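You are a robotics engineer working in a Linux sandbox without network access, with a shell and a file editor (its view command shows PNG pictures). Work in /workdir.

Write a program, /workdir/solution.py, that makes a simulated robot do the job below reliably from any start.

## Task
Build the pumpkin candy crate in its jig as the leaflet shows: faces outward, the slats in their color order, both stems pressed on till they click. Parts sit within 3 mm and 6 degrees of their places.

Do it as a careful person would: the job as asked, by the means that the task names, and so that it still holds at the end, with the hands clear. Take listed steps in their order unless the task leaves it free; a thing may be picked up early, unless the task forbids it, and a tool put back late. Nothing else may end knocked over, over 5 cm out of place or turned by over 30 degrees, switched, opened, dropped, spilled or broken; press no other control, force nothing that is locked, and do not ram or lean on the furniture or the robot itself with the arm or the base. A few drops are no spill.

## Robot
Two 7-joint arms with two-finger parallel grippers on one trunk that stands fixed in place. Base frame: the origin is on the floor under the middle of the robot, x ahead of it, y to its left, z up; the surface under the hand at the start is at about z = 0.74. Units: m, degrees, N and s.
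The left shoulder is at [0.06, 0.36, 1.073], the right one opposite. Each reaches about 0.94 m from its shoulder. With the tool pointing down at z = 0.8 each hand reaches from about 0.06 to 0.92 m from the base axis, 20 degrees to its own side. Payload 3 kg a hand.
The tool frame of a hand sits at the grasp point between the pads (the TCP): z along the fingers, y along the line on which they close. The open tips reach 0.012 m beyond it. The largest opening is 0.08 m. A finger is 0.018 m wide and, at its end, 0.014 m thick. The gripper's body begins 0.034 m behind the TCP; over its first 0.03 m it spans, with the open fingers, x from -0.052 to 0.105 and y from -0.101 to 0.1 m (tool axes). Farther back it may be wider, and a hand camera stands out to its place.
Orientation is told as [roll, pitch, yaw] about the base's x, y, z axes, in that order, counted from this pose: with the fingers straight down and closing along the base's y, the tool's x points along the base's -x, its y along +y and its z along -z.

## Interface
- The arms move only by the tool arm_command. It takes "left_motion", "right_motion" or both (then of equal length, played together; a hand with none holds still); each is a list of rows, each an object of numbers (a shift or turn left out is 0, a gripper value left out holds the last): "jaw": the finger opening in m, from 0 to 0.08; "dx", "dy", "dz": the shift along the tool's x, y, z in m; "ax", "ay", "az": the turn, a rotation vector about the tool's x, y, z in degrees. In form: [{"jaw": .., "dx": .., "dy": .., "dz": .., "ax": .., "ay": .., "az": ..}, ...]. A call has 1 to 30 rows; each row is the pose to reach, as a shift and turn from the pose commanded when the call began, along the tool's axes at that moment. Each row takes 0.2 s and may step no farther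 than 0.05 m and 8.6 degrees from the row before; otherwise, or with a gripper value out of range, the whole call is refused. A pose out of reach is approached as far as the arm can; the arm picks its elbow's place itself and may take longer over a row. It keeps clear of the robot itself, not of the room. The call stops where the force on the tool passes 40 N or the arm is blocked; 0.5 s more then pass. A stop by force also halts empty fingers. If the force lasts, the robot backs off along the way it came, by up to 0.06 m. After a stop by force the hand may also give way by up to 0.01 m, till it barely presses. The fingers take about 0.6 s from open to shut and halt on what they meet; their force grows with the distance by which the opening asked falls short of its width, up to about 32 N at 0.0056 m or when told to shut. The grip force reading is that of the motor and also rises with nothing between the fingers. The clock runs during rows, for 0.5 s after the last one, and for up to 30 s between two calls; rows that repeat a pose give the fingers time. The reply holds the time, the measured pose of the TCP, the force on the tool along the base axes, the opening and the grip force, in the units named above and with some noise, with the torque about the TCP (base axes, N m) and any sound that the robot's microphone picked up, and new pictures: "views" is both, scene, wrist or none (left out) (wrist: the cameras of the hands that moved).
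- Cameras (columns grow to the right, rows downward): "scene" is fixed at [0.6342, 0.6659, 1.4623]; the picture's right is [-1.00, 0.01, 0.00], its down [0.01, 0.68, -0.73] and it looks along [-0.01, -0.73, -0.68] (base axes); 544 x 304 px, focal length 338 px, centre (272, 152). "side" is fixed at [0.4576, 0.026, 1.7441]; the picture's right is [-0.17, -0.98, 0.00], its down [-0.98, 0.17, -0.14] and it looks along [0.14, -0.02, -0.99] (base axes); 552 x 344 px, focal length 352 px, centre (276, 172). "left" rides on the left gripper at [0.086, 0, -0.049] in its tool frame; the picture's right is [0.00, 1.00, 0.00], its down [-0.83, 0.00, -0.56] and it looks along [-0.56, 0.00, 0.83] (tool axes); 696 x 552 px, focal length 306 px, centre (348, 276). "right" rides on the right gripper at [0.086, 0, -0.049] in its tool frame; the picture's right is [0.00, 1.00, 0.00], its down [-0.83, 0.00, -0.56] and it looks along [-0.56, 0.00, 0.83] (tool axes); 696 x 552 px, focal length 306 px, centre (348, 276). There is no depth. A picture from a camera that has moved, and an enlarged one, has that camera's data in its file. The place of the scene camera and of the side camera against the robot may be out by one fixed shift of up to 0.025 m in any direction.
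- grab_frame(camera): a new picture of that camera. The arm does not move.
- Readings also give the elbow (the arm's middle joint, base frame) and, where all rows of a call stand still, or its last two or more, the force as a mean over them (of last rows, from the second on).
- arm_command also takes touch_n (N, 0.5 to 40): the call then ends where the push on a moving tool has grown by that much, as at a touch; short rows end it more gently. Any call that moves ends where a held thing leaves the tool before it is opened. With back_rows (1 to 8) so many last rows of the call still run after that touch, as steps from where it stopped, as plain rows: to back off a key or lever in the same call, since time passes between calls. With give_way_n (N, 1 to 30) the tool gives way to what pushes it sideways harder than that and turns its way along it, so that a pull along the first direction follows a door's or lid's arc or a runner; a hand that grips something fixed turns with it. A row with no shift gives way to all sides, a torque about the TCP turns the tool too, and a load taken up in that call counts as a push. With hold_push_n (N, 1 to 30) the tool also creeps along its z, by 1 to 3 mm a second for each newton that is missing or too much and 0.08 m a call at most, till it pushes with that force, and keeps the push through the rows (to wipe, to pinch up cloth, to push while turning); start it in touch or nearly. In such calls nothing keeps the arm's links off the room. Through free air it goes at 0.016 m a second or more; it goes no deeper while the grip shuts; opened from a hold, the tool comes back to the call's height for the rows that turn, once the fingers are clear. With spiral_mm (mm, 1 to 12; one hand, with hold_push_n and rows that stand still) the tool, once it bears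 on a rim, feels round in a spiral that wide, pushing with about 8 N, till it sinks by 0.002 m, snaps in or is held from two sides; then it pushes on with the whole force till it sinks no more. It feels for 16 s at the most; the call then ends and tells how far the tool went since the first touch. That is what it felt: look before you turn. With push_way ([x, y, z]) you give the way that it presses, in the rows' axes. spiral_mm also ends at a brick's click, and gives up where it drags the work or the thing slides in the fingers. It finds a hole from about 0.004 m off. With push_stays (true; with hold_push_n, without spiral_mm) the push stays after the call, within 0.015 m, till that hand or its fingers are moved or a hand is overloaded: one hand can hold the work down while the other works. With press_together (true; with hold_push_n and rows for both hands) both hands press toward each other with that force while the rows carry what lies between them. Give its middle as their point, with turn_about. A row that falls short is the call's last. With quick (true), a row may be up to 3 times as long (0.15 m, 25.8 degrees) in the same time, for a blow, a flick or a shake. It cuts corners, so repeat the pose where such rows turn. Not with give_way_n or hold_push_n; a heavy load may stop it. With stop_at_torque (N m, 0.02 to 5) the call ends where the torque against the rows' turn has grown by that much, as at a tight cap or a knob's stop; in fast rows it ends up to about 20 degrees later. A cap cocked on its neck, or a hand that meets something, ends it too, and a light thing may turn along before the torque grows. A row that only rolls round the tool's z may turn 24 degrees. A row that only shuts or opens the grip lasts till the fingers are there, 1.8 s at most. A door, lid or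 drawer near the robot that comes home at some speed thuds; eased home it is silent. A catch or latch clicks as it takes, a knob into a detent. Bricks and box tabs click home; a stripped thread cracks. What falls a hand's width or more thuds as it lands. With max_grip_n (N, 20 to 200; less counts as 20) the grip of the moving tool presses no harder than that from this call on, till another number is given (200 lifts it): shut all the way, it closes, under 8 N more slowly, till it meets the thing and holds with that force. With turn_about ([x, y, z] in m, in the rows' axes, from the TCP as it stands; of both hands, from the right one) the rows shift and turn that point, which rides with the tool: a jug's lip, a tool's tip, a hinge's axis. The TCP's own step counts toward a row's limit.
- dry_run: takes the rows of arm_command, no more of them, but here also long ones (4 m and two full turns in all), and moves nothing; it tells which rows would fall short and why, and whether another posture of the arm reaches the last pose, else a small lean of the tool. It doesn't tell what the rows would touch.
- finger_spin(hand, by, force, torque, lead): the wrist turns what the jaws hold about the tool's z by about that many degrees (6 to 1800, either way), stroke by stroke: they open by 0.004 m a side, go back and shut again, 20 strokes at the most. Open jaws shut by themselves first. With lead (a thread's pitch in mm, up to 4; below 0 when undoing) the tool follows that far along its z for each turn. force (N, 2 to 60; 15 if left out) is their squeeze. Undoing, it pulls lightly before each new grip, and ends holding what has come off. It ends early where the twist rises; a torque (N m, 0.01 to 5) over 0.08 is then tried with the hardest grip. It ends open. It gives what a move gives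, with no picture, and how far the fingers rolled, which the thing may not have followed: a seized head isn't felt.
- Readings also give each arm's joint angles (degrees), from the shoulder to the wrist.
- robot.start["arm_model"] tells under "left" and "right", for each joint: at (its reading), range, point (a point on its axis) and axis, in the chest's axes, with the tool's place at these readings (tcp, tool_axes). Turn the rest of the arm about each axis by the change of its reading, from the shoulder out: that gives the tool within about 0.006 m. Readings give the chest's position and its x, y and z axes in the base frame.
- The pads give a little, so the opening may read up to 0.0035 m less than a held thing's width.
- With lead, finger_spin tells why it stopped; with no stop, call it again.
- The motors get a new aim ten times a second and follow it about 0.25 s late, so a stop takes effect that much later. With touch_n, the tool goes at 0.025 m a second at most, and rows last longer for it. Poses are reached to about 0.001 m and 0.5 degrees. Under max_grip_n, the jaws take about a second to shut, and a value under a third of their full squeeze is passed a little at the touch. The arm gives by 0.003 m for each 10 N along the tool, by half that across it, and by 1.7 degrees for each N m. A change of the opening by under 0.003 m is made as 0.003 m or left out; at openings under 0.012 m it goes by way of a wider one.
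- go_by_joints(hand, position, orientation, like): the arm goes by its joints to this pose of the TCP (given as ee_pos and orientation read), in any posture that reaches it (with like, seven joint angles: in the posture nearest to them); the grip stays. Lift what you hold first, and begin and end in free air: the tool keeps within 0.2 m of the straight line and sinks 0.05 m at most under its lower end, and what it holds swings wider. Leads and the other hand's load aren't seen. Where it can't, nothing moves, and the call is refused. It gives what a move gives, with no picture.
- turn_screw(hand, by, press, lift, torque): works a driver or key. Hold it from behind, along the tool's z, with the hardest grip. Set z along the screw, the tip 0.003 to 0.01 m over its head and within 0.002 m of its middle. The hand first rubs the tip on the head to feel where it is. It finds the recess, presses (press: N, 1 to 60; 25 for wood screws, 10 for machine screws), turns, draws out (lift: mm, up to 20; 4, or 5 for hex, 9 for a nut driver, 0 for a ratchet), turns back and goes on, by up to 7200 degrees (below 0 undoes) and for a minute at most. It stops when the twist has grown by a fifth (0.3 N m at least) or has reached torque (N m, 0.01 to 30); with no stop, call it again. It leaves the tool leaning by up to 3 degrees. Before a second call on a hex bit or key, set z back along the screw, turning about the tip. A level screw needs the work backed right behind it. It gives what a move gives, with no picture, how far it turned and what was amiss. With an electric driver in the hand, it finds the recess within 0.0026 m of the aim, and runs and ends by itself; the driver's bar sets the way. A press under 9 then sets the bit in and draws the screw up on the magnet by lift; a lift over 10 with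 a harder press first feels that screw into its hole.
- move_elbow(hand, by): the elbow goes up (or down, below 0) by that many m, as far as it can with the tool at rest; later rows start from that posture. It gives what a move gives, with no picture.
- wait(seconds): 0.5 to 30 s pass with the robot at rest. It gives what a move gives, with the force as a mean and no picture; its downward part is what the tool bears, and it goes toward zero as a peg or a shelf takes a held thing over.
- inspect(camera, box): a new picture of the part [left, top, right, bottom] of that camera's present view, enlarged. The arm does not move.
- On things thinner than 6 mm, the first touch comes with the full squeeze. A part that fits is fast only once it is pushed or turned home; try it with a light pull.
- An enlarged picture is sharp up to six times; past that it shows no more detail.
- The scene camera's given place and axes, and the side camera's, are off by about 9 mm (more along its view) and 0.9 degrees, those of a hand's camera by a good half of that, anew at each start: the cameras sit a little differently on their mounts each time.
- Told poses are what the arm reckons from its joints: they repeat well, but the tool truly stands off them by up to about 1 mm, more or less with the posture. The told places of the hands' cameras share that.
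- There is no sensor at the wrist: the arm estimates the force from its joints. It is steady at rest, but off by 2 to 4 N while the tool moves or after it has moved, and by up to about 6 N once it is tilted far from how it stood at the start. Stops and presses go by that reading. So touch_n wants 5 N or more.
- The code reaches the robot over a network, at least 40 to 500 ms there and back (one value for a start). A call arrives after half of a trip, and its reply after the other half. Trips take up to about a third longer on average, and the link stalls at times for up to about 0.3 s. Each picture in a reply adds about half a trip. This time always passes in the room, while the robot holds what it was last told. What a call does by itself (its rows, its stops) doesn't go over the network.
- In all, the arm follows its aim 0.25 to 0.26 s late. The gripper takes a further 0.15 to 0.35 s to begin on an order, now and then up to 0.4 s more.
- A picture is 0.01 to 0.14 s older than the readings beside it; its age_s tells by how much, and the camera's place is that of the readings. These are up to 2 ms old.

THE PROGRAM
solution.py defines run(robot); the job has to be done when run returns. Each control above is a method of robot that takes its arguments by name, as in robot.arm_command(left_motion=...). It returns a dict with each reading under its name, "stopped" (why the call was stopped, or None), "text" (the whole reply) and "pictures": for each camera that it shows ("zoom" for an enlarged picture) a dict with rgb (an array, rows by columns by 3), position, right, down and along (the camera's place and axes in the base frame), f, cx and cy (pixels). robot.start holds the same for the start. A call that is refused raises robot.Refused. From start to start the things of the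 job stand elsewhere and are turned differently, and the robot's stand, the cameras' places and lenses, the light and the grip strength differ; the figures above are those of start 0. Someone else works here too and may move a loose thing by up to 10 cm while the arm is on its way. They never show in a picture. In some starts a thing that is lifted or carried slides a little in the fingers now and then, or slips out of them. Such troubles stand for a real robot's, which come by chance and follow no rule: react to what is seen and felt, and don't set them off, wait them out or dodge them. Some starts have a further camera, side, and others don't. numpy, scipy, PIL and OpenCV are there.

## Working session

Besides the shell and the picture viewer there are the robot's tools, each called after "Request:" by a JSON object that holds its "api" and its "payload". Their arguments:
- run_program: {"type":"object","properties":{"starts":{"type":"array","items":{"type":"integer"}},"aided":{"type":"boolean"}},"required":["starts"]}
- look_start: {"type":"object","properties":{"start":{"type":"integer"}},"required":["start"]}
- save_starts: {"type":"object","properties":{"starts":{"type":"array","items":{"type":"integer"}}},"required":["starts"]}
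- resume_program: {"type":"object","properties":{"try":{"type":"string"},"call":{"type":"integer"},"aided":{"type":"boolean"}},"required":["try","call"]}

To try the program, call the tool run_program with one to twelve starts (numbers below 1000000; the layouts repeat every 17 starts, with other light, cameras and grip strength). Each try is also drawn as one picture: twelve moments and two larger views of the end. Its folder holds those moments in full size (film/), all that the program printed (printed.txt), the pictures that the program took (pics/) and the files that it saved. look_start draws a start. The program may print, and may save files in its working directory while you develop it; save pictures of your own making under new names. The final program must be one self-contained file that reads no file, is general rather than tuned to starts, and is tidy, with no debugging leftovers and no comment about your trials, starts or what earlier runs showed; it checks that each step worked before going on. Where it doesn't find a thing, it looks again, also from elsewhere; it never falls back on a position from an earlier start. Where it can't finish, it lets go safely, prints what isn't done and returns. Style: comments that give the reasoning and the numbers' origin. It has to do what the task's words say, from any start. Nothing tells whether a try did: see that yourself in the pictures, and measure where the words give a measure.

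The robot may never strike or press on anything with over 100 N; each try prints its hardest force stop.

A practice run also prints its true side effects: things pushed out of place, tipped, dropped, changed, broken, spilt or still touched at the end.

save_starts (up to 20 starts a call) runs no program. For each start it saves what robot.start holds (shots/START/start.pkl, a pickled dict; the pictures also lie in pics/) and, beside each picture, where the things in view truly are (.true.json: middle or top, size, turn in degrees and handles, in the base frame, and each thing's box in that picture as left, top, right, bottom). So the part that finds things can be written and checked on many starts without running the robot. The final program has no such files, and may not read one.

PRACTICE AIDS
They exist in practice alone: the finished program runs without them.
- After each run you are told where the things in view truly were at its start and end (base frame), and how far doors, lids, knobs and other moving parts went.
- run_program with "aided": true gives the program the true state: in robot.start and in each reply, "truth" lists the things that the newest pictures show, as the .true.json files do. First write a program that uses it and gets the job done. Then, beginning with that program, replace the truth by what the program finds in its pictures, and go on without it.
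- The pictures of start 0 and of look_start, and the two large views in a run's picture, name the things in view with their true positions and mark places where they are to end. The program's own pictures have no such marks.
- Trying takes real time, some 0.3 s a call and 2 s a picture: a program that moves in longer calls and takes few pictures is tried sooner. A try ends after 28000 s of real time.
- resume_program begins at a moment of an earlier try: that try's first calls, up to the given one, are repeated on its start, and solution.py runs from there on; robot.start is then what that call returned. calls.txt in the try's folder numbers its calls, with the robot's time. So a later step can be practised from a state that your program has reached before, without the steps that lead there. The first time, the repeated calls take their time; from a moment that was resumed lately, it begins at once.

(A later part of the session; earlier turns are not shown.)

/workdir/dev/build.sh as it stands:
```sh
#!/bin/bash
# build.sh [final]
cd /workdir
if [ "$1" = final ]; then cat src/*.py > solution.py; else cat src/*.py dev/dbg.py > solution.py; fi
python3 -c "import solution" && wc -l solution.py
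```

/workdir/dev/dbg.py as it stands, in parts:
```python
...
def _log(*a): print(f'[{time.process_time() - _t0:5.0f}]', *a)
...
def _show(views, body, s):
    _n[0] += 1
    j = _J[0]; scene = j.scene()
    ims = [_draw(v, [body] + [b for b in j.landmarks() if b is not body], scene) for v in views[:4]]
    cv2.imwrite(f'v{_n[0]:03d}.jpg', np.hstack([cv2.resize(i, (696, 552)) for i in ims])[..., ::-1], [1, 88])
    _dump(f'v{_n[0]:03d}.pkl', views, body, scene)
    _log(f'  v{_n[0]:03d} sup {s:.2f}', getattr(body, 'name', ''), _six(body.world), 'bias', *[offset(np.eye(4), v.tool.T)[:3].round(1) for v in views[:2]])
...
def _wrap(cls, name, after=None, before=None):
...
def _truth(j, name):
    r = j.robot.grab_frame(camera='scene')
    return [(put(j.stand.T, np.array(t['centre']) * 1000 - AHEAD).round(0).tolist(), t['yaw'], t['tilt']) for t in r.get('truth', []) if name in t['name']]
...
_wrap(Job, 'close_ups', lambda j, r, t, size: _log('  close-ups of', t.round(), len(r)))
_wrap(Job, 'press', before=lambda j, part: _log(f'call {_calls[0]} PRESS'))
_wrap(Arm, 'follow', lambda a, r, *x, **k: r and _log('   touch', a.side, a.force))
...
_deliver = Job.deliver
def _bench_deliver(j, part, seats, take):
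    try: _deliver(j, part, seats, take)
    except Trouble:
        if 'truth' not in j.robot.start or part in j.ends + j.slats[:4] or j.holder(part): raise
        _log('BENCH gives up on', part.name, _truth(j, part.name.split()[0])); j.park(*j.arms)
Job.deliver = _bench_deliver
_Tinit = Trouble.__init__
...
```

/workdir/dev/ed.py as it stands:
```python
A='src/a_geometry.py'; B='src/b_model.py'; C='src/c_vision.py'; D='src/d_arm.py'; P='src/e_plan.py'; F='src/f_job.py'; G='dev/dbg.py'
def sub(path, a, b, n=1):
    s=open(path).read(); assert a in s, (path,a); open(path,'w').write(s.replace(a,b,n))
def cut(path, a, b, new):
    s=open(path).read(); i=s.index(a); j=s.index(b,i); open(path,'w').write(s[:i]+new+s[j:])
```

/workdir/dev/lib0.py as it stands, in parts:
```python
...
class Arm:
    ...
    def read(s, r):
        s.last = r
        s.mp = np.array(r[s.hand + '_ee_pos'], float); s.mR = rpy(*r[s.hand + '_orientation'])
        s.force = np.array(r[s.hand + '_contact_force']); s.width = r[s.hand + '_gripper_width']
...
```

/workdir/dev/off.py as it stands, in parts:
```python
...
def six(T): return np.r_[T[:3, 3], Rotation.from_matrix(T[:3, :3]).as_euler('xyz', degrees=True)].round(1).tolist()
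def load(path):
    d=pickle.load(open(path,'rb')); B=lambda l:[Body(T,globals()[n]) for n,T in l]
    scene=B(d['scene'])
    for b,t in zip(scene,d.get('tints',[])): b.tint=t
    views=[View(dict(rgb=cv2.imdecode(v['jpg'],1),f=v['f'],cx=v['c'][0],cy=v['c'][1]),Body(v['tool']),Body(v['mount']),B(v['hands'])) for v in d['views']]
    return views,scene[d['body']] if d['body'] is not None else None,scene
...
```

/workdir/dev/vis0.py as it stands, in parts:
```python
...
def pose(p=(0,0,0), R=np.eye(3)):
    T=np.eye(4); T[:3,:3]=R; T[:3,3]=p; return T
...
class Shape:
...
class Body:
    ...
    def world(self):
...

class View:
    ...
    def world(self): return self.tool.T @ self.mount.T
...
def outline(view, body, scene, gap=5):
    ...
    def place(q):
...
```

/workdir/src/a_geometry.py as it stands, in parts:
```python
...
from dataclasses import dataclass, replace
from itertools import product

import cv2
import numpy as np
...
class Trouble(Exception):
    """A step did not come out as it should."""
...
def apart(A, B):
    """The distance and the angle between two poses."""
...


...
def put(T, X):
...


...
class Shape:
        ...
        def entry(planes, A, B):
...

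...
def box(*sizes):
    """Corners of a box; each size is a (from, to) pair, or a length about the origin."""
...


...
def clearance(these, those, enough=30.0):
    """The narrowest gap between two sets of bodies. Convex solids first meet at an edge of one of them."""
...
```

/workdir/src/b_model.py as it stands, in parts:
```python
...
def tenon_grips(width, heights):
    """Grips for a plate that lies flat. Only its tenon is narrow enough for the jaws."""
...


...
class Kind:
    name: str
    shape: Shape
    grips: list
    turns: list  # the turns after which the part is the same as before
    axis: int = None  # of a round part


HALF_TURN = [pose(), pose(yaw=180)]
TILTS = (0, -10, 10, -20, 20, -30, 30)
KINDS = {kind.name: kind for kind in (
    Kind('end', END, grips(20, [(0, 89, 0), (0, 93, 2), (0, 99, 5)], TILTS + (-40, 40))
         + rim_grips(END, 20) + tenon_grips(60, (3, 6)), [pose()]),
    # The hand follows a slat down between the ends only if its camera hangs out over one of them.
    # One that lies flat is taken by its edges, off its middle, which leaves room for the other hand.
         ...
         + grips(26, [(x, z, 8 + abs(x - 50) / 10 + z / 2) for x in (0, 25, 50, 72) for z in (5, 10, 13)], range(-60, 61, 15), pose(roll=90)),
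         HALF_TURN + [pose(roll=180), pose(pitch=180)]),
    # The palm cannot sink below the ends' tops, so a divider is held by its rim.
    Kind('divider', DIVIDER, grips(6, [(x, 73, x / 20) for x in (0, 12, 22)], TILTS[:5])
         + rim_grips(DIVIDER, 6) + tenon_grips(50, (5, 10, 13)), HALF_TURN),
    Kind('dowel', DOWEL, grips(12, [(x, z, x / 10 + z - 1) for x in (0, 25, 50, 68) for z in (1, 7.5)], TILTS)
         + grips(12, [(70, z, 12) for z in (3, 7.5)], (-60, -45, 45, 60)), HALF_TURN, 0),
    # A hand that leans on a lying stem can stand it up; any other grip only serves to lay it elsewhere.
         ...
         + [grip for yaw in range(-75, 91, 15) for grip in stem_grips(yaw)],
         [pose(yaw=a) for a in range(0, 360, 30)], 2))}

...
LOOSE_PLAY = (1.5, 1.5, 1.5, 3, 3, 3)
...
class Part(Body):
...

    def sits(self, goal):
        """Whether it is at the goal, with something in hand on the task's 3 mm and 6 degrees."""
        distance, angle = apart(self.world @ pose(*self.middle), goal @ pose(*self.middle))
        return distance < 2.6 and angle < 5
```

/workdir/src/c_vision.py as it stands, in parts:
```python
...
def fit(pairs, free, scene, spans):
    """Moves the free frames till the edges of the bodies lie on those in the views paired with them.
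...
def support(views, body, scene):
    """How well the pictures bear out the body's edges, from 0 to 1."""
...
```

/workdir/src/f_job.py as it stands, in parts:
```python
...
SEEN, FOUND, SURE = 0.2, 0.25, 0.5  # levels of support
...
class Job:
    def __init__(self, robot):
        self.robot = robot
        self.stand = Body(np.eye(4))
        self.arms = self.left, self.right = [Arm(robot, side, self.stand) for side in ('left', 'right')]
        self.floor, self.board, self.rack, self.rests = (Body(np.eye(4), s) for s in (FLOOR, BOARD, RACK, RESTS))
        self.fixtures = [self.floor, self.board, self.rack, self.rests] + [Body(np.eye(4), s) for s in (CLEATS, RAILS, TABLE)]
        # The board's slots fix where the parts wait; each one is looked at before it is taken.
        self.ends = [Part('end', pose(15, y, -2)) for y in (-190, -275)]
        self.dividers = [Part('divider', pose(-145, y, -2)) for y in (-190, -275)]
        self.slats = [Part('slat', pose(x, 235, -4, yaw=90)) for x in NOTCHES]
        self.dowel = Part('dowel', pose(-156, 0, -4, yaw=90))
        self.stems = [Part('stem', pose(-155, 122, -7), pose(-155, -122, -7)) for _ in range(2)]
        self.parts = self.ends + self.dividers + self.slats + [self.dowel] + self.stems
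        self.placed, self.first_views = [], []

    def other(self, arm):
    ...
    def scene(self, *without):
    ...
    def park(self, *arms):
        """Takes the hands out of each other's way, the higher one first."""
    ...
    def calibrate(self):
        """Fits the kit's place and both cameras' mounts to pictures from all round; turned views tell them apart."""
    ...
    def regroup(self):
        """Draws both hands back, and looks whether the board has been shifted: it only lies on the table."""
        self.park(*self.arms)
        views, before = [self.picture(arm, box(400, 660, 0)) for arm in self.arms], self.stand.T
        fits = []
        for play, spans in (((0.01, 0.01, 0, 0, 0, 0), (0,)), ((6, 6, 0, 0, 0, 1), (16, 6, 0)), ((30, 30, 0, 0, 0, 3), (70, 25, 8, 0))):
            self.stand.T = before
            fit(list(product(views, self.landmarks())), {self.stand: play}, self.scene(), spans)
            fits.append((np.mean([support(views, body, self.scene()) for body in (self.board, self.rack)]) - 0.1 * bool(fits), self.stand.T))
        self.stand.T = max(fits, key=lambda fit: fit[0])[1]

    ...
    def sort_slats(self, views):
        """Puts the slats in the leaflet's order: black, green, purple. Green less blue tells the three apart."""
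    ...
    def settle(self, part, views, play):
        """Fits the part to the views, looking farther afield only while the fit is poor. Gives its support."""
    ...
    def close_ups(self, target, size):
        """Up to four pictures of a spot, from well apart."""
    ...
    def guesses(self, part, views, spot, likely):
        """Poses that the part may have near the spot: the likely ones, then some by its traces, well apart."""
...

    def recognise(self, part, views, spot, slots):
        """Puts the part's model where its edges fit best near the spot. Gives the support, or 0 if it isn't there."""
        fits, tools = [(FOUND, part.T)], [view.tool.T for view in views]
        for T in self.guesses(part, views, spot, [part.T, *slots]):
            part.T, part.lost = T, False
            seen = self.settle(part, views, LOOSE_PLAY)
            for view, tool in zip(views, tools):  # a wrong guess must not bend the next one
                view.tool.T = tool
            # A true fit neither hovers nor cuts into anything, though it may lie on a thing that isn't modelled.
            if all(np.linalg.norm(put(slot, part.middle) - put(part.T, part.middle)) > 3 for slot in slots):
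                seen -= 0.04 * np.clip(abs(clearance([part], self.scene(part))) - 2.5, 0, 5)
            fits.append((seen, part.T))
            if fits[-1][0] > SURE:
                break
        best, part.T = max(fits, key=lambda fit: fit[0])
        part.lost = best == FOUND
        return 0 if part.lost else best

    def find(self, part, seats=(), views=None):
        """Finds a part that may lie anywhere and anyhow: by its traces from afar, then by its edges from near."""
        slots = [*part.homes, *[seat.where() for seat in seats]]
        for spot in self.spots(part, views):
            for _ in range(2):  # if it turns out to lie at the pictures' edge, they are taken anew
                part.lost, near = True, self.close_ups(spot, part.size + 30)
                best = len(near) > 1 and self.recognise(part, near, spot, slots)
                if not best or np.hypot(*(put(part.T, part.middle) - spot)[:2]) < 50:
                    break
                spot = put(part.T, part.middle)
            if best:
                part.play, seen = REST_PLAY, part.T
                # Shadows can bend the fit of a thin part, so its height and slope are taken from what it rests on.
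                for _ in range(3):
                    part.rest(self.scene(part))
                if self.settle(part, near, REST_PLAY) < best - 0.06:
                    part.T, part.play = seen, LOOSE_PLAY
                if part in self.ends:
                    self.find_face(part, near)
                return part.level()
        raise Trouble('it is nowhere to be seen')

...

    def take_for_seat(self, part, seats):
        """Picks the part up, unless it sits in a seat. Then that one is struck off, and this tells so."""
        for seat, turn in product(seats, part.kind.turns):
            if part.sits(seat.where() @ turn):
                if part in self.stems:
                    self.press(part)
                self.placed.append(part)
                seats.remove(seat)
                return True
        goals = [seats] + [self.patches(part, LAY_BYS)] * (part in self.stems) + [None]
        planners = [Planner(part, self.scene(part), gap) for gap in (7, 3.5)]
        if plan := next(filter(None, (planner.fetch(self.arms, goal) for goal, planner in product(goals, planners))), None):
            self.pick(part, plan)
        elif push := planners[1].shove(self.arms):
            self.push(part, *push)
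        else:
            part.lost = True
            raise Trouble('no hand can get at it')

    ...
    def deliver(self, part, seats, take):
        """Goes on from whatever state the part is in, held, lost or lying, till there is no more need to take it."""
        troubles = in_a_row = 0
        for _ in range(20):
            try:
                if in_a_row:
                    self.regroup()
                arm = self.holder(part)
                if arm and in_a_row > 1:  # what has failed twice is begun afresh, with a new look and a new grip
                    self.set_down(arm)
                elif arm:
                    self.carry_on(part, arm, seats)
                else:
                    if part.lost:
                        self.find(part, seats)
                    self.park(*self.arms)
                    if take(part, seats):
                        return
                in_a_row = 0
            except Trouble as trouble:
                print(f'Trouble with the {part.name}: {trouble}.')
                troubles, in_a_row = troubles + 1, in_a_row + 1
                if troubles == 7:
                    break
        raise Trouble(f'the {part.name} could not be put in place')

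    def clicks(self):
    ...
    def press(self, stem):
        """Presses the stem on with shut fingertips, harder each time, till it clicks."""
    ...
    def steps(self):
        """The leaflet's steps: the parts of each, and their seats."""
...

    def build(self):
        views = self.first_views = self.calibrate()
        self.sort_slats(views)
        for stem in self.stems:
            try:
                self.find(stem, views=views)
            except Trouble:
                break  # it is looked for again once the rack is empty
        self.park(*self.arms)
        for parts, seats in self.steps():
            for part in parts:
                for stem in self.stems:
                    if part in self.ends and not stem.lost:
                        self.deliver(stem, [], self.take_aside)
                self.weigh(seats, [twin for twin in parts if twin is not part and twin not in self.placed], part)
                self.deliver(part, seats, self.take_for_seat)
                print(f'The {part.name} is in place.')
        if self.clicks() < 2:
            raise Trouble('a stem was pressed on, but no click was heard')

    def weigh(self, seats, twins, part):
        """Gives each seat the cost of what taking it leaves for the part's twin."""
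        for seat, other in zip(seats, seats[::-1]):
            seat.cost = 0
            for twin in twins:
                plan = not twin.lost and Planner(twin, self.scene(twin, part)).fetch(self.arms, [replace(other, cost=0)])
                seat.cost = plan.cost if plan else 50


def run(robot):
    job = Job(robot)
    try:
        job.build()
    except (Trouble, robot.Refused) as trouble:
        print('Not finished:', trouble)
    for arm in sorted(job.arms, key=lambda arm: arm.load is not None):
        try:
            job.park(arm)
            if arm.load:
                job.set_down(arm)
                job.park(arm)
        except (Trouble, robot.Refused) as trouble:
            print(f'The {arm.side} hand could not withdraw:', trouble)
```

View /tmp/a.png

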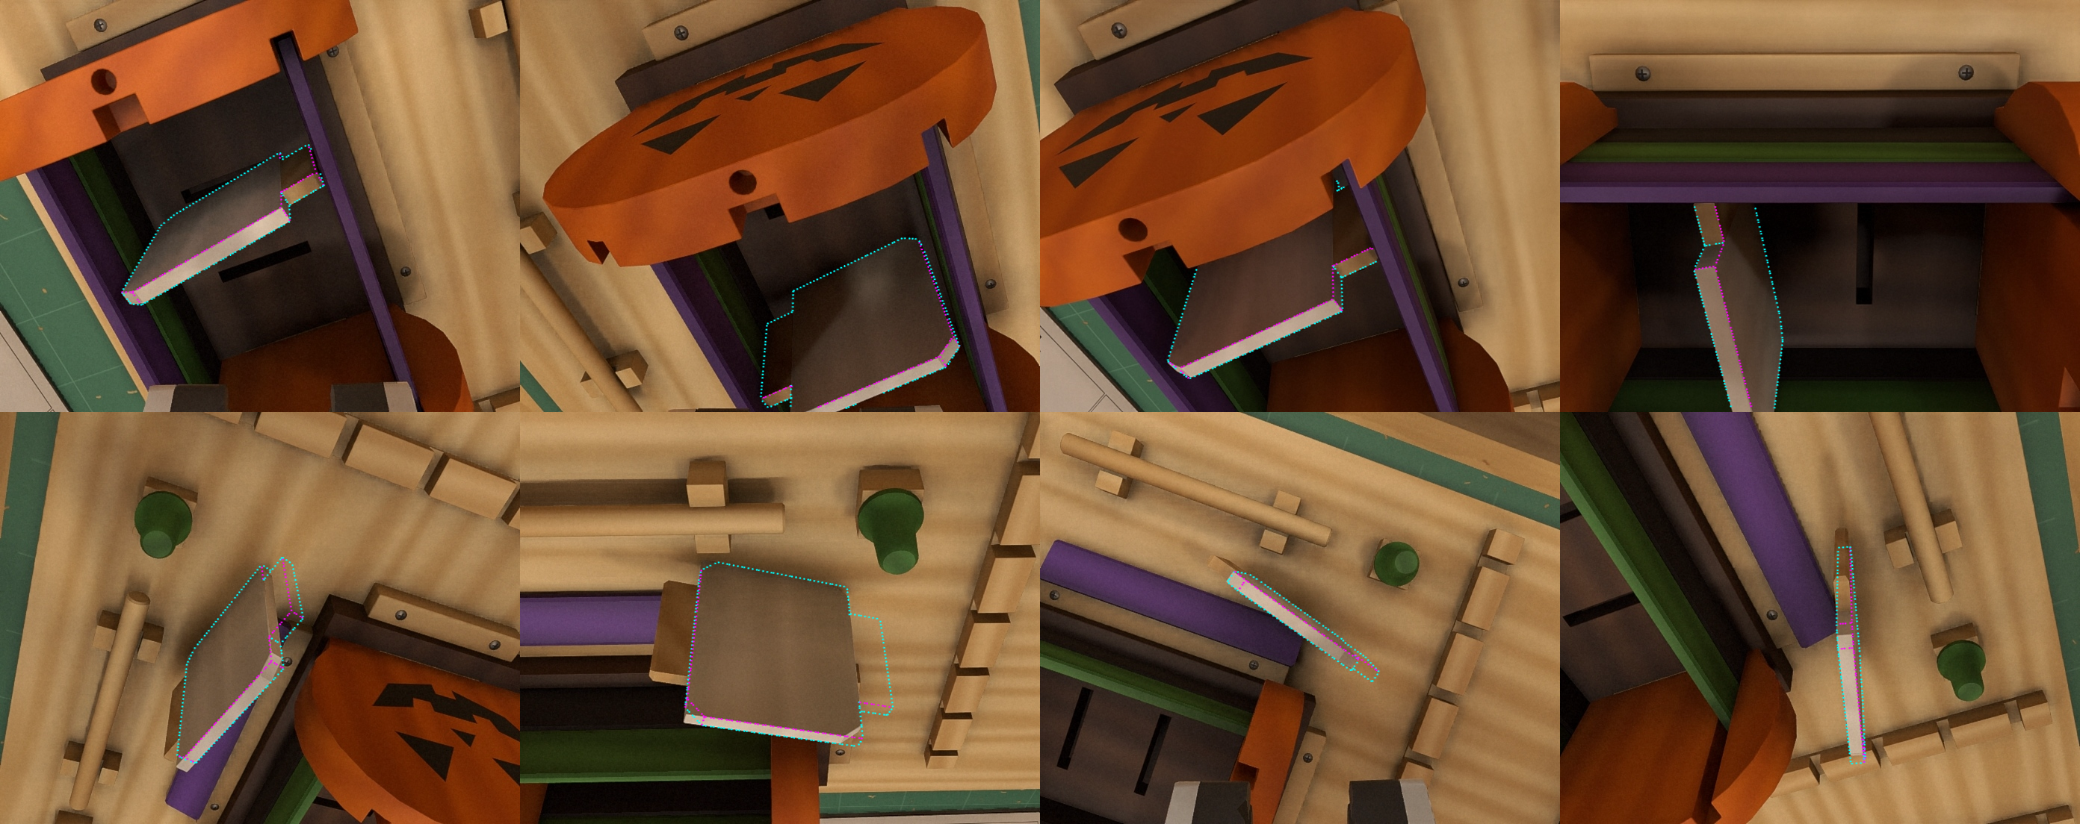

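```bash
cd /workdir; cp -r src old/src_ctx5; cat > /tmp/e.py <<'E'
exec(open('dev/ed.py').read())
sub(B,"""    turns: list  # the turns after which the part is the same as before
    axis: int = None  # of a round part

""","""    turns: list  # the turns after which the part is the same as before
    doubles: list  # those after which it only looks much the same
    axis: int = None  # of a round part


def wheeled(height, *angles):
    \"\"\"Turns of a part in its own plane, about the point at this height.\"\"\"
    return [pose(z=height, pitch=angle) @ pose(z=-height) for angle in angles]

""")
sub(B,"tenon_grips(60, (3, 6)), [pose()]),","tenon_grips(60, (3, 6)), [pose()], wheeled(56, 180)),")
sub(B,"HALF_TURN + [pose(roll=180), pose(pitch=180)]),","HALF_TURN + [pose(roll=180), pose(pitch=180)], []),")
sub(B,"tenon_grips(50, (5, 10, 13)), HALF_TURN),","tenon_grips(50, (5, 10, 13)),\n         HALF_TURN, 2 * (wheeled(27.5, 90, 180, 270) + wheeled(35, 180))),")
sub(B,"(-60, -45, 45, 60)), HALF_TURN, 0),","(-60, -45, 45, 60)), HALF_TURN, [], 0),")
sub(B,"range(0, 360, 30)], 2))}","range(0, 360, 30)], wheeled(14, 180), 2))}")
cut(F,"    def recognise(","    def find(self, part",'''    def recognise(self, part, views, spot, slots):
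        """Puts the part's model where its edges fit best near the spot. Gives the support, or 0 if it isn't there."""
        tools, start = [view.tool.T for view in views], part.T

        def tried(T):
            part.T, part.lost = T, False
            seen = self.settle(part, views, LOOSE_PLAY)
            for view, tool in zip(views, tools):  # a wrong guess must not bend the next one
                view.tool.T = tool
            # A true fit neither hovers nor cuts into anything, though it may lie on a thing that isn't modelled.
            if all(np.linalg.norm(put(slot, part.middle) - put(part.T, part.middle)) > 3 for slot in slots):
                seen -= 0.04 * np.clip(abs(clearance([part], self.scene(part))) - 2.5, 0, 5)
            return seen, part.T

        best = SEEN, start
        for T in self.guesses(part, views, spot, [start, *slots]):
            best = max(best, tried(T), key=score)
            if best[0] > SURE:
                break
        for doubles in part.kind.doubles if best[0] > SEEN else []:
            best = max(best, *[tried(best[1] @ double) for double in doubles], key=score)
        part.lost = best[0] < FOUND
        part.T = start if part.lost else best[1]
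        return 0 if part.lost else best[0]

''')
sub(B,"wheeled(56, 180)),","[wheeled(56, 180)]),")
sub(B,"2 * (wheeled(27.5, 90, 180, 270) + wheeled(35, 180))),","[wheeled(27.5, 90, 180, 270), wheeled(35, 180)]),")
sub(B,"wheeled(14, 180), 2))}","[wheeled(14, 180)], 2))}")
sub(B,"doubles: list  # those after which it only looks much the same","doubles: list  # sets of turns after which it only looks much the same")
sub(A,"from itertools import product\n","from itertools import product\nfrom operator import itemgetter\n")
s=open(F).read().replace("key=score)","key=itemgetter(0))").replace("key=lambda fit: fit[0])","key=itemgetter(0))"); open(F,'w').write(s)

sub(F,"        self.placed, self.first_views = [], []\n","        self.placed, self.first_views = {}, []  # placed tells each finished part's seat\n")
cut(F,"    def take_for_seat(","        goals = [seats]",'''    def take_for_seat(self, part, seats):
        """Picks the part up, unless it sits in a seat. Then it counts as placed, and this tells so."""
        for seat in seats:
            if part.sits(seat.where()):
                if part in self.stems:
                    self.press(part)
                self.placed[part] = seat
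                return True
''')
cut(B,"    def sits(self, goal):","XXXX" if 0 else "        return distance < 2.6",'''    def sits(self, goal):
        """Whether it is at the goal in any of its turns, with something in hand on the task's 3 mm and 6 degrees."""
        middle = pose(*self.middle)
''')
sub(B,"        return distance < 2.6 and angle < 5","        return any((apart(self.world @ middle, goal @ turn @ middle) < (2.6, 5)).all() for turn in self.kind.turns)")
sub(F,'''        """Goes on from whatever state the part is in, held, lost or lying, till there is no more need to take it."""''',
'''        """Goes on from whatever state the part is in, held, lost or lying, till there is no more need to take it.

        Tells whether there was trouble on the way.
        """''')
sub(F,"""                    if take(part, seats):
                        return
""","""                    if take(part, seats):
                        return troubles > 0
""")
cut(F,"    def build(self):","    def weigh(",'''    def review(self):
        """Looks the crate over. A part that has been knocked out of its seat no longer counts as placed."""
        views = self.close_ups(np.array([0, 0, 70]), 130)
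        for part, seat in list(self.placed.items()):
            shown = sum(len(view.outline(part, self.scene())[0]) for view in views)
            if shown > 100 and support(views, part, self.scene()) < SEEN:
                with suppress(Trouble):
                    self.find(part, [seat])
                if part.lost or not part.sits(seat.where()):
                    print(f'The {part.name} is out of its place.')
                    del self.placed[part]

    def build(self):
        views = self.first_views = self.calibrate()
        self.sort_slats(views)
        with suppress(Trouble):  # a stem that isn't seen now is looked for again once the rack is empty
            for stem in self.stems:
                self.find(stem, views=views)
        self.park(*self.arms)
        order = [(part, parts, seats) for parts, seats in self.steps() for part in parts]
        for _ in range(len(order) + 4):  # up to four parts may have to be put in again
            part, parts, seats = next(entry for entry in order if entry[0] not in self.placed)
            for stem in self.stems:
                if part in self.ends and not stem.lost:
                    self.deliver(stem, [], self.take_aside)
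            seats = [seat for seat in seats if seat not in self.placed.values()]
            self.weigh(seats, [twin for twin in parts if twin is not part and twin not in self.placed], part)
            if self.deliver(part, seats, self.take_for_seat) or len(self.placed) == len(order):
                self.review()
            if len(self.placed) == len(order):
                return
        raise Trouble('parts keep coming out of their places')

''')
sub(F,"""        job.build()
""","""        job.build()
        print('The crate is built.' if job.clicks() >= 2 else 'Not finished: a stem was pressed on, but did not click.')
""")
sub(G,"_wrap(Job, 'press',","""def _rev(j):
    f = j.close_ups
    def g(t, size):
        views = f(t, size); del j.close_ups
        _show(views, j.floor, 0)
        _log('REVIEW', [(p.name[:3], sum(len(v.outline(p, j.scene())[0]) for v in views), round(support(views, p, j.scene()), 2)) for p in j.placed])
        return views
    j.close_ups = g
_wrap(Job, 'review', before=_rev)
_wrap(Job, 'press',""")
sub(G,"    try: _deliver(j, part, seats, take)\n","    try: return _deliver(j, part, seats, take)\n")
sub(G,"_truth(j, part.name.split()[0])); j.park(*j.arms)\n","_truth(j, part.name.split()[0])); j.park(*j.arms); j.placed[part] = seats[0] if seats else None; part.shape = Shape(box(1,1,1))\n")
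E
python3 /tmp/e.py && dev/build.sh && python3 - <<'E'
import pickle
c=pickle.load(open('/workdir/dev/cases.pkl','rb'))
print([(i,x[0],x[1]) for i,x in enumerate(c)])
E
nproc; free -g
```

```text
1695 solution.py
[(0, '018_start2/v006', 'stem'), (1, '018_start2/v009', 'stem'), (2, '018_start2/v013', 'stem'), (3, '018_start2/v017', 'stem'), (4, '018_start2/v021', 'stem'), (5, '018_start2/v025', 'stem'), (6, '018_start2/v029', 'stem'), (7, '018_start2/v033', 'stem'), (8, '018_start2/v037', 'stem'), (9, '018_start2/v041', 'stem'), (10, '018_start2/v045', 'stem'), (11, '018_start5/v005', 'stem'), (12, '018_start5/v008', 'stem'), (13, '018_start5/v012', 'stem'), (14, '018_start5/v016', 'stem'), (15, '018_start5/v020', 'stem'), (16, '018_start5/v024', 'stem'), (17, '018_start5/v028', 'stem'), (18, '018_start5/v032', 'stem'), (19, '018_start5/v036', 'stem'), (20, '018_start5/v040', 'stem'), (21, '018_start5/v044', 'stem'), (22, '018_start5/v059', 'end'), (23, '018_start5/v076', 'black slat'), (24, '018_start5/v078', 'black slat'), (25, '018_start5/v080', 'black slat'), (26, '018_start5/v082', 'black slat'), (27, '018_start5/v084', 'black slat'), (28, '018_start5/v086', 'black slat'), (29, '018_start5/v109', 'green slat'), (30, '018_start5/v118', 'green slat'), (31, '018_start5/v130', 'green slat'), (32, '018_start5/v147', 'green slat'), (33, '018_start5/v156', 'green slat'), (34, '018_start5/v206', 'purple slat'), (35, '017_start0/v006', 'stem'), (36, '017_start0/v009', 'stem'), (37, '021_start21/v006', 'stem'), (38, '021_start21/v008', 'stem'), (39, '021_start21/v017', 'stem'), (40, '021_start21/v057', 'purple slat'), (41, '021_start35/v006', 'stem'), (42, '021_start35/v009', 'stem'), (43, '021_start35/v020', 'stem'), (44, '021_start35/v099', 'stem'), (45, '021_start23/v005',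 'stem'), (46, '021_start23/v007', 'stem'), (47, '021_start23/v088', 'stem'), (48, '021_start24/v005', 'stem'), (49, '021_start24/v008', 'stem'), (50, '021_start21/v076', 'divider'), (51, '022_start24/v064', 'divider'), (52, '022_start23/v063', 'divider')]
2
               total        used        free      shared  buff/cache   available
Mem:               3           0           3           0           0           3
Swap:              0           0           0
```

```bash
cd /workdir
python3 - <<'E'
import pickle,numpy as np
exec(open('/workdir/dev/off.py').read())
c=pickle.load(open('/workdir/dev/cases.pkl','rb'))
if len(c)==53:
    v,b,s=load('/workdir/runs/024_start27/v067.pkl'); c.append(('024_start27/v067','divider',six(b.world@wheeled(27.5,270)[0])))
    v,b,s=load('/workdir/runs/024_start27/v116.pkl'); c.append(('024_start27/v116','divider',six(b.world@wheeled(35,180)[0])))
    pickle.dump(c,open('/workdir/dev/cases.pkl','wb'))
print(len(c))
E
(timeout 550 python3 dev/rec.py "[50,51,52,53,54,22]" > /tmp/r1.txt &  timeout 550 python3 dev/rec.py "[0,1,2,11,12,35,36,37,38,39,41,42,43,44,45,46,47,48,49]" > /tmp/r2.txt; wait); cut -c1-260 /tmp/r1.txt /tmp/r2.txt
```

```text
55
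50 divider OK 3/0 18s | 9/171>9/180 0.42 c0 | 3/2>3/0 0.63 c-0 | 15/90>15/90 0.45 c-0 | 24/180>24/180 0.38 c-1 | 19/90>19/90 0.42 c-1 | 9/180>8/180 0.42 c0
51 divider OK 3/0 12s | 3/3>3/0 0.55 c-0 | 15/90>15/90 0.53 c-6 | 24/180>24/180 0.44 c-9 | 19/90>19/90 0.48 c-9 | 9/180>8/180 0.34 c0
52 divider OK 2/0 11s | 2/2>2/0 0.60 c-1 | 15/90>15/90 0.57 c-6 | 24/180>24/180 0.50 c-9 | 18/90>18/90 0.55 c-9 | 9/180>9/180 0.40 c-0
53 divider OK 0/0 14s | 1/2>0/0 0.66 c-0 | 17/90>17/90 0.55 c-0 | 24/180>24/180 0.49 c-0 | 17/90>17/90 0.48 c-0 | 9/180>9/180 0.50 c-3
54 divider LOST 0 19s | 32/87>32/86 0.15 c-9 | 32/99>33/93 0.18 c-4 | 36/66>35/66 0.18 c-10 | 44/71>41/69 0.17 c-9
22 end OK 0/0 21s | 2/178>2/180 0.26 c0 | 5/18>0/0 0.46 c0 | 9/170>9/170 0.14 c-5 | 9/119>8/115 0.18 c-9 | 22/180>15/178 0.23 c-0
0 stem OK 1/0 13s | 1/0>0/0 0.38 c-6 | 1/2>1/0 0.39 c-6 | 2/154>1/153 0.13 c-4 | 5/180>4/176 0.12 c-1
1 stem OK 1/0 14s | 50/103>49/103 0.03 c-6 | 0/1>1/0 0.38 c-0 | 4/31>0/0 0.38 c-0 | 5/180>5/179 0.14 c-4
2 stem OK 0/0 12s | 50/103>50/104 0.03 c-6 | 1/5>0/0 0.40 c0 | 2/28>0/0 0.40 c0 | 5/180>5/178 0.14 c-4
11 stem OK 0/0 13s | 1/0>0/0 0.48 c-6 | 0/2>0/0 0.49 c-6 | 1/154>1/152 0.15 c-4 | 5/180>5/180 0.09 c2
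12 stem OK 1/0 11s | 1/3>1/0 0.43 c0 | 1/27>1/0 0.44 c0 | 5/180>5/179 0.11 c-4
35 stem OK 0/0 12s | 1/0>0/0 0.38 c-6 | 1/2>0/0 0.38 c-6 | 1/156>14/153 0.19 c-6 | 5/180>5/179 0.09 c1
36 stem OK 1/0 12s | 36/103>36/102 0.02 c-6 | 1/2>1/0 0.43 c0 | 2/105>2/103 0.15 c-4 | 5/180>4/180 0.14 c-5
37 stem OK 1/0 11s | 37/103>37/103 0.02 c-6 | 2/3>1/0 0.39 c-0 | 4/28>1/0 0.39 c-0 | 5/180>2/174 0.14 c-4
38 stem OK 0/0 7s | 1/2>0/0 0.47 c-0 | 4/34>1/0 0.46 c-0 | 5/180>8/173 0.16 c-5
39 stem OK 0/0 7s | 1/3>0/0 0.39 c-0 | 3/27>1/0 0.39 c-0 | 5/180>3/175 0.15 c-4
41 stem OK 0/0 8s | 1/0>1/0 0.42 c-6 | 1/2>0/0 0.42 c-6 | 1/153>1/153 0.14 c-5 | 5/180>5/178 0.10 c1
42 stem OK 1/0 3s | 2/7>1/0 0.32 c0 | 4/32>4/10 0.19 c-1 | 5/180>5/165 0.17 c-6
43 stem OK 1/0 8s | 62/103>63/103 0.02 c-6 | 0/4>0/0 0.40 c-0 | 5/27>1/0 0.40 c-0 | 5/180>6/174 0.11 c-4
44 stem OK 0/0 8s | 54/103>54/103 0.02 c-6 | 1/3>0/0 0.37 c0 | 4/41>9/38 0.15 c3 | 5/180>4/179 0.12 c-4
45 stem OK 0/0 8s | 1/0>0/0 0.43 c-6 | 1/1>0/0 0.43 c-6 | 1/155>1/153 0.14 c-5 | 5/180>5/179 0.09 c1
46 stem OK 1/0 7s | 1/5>1/0 0.46 c0 | 5/33>1/0 0.45 c0 | 5/180>5/178 0.09 c-6
47 stem OK 1/0 7s | 54/103>54/103 0.02 c-6 | 3/1>1/0 0.43 c0 | 4/31>1/0 0.43 c0 | 5/180>5/178 0.14 c-4
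48 stem OK 1/0 7s | 1/0>1/0 0.41 c-6 | 0/2>0/0 0.41 c-6 | 1/155>1/151 0.13 c-4 | 5/180>4/176 0.12 c-1
49 stem OK 1/0 6s | 1/3>1/0 0.37 c0 | 5/28>1/0 0.37 c0 | 5/180>4/179 0.13 c-5
```

```bash
cd /workdir; sed -i 's/\[wheeled(14, 180)\], 2))}/[], 2))}/' src/b_model.py; dev/build.sh; tail -3 solution.py
```

```text
1695 solution.py
    text = buf.getvalue(); open('log.txt', 'w').write(text)
    keep = [l for l in text.splitlines() if 'TROUBLE' in l or 'Error' in l or 'Not ' in l or 'STOP' in l]
    print('placed', len(_J[0].placed), 'calls', _calls[0], 'cpu', round(time.process_time() - _t0), '|', ' | '.join(keep)[-400:])
```

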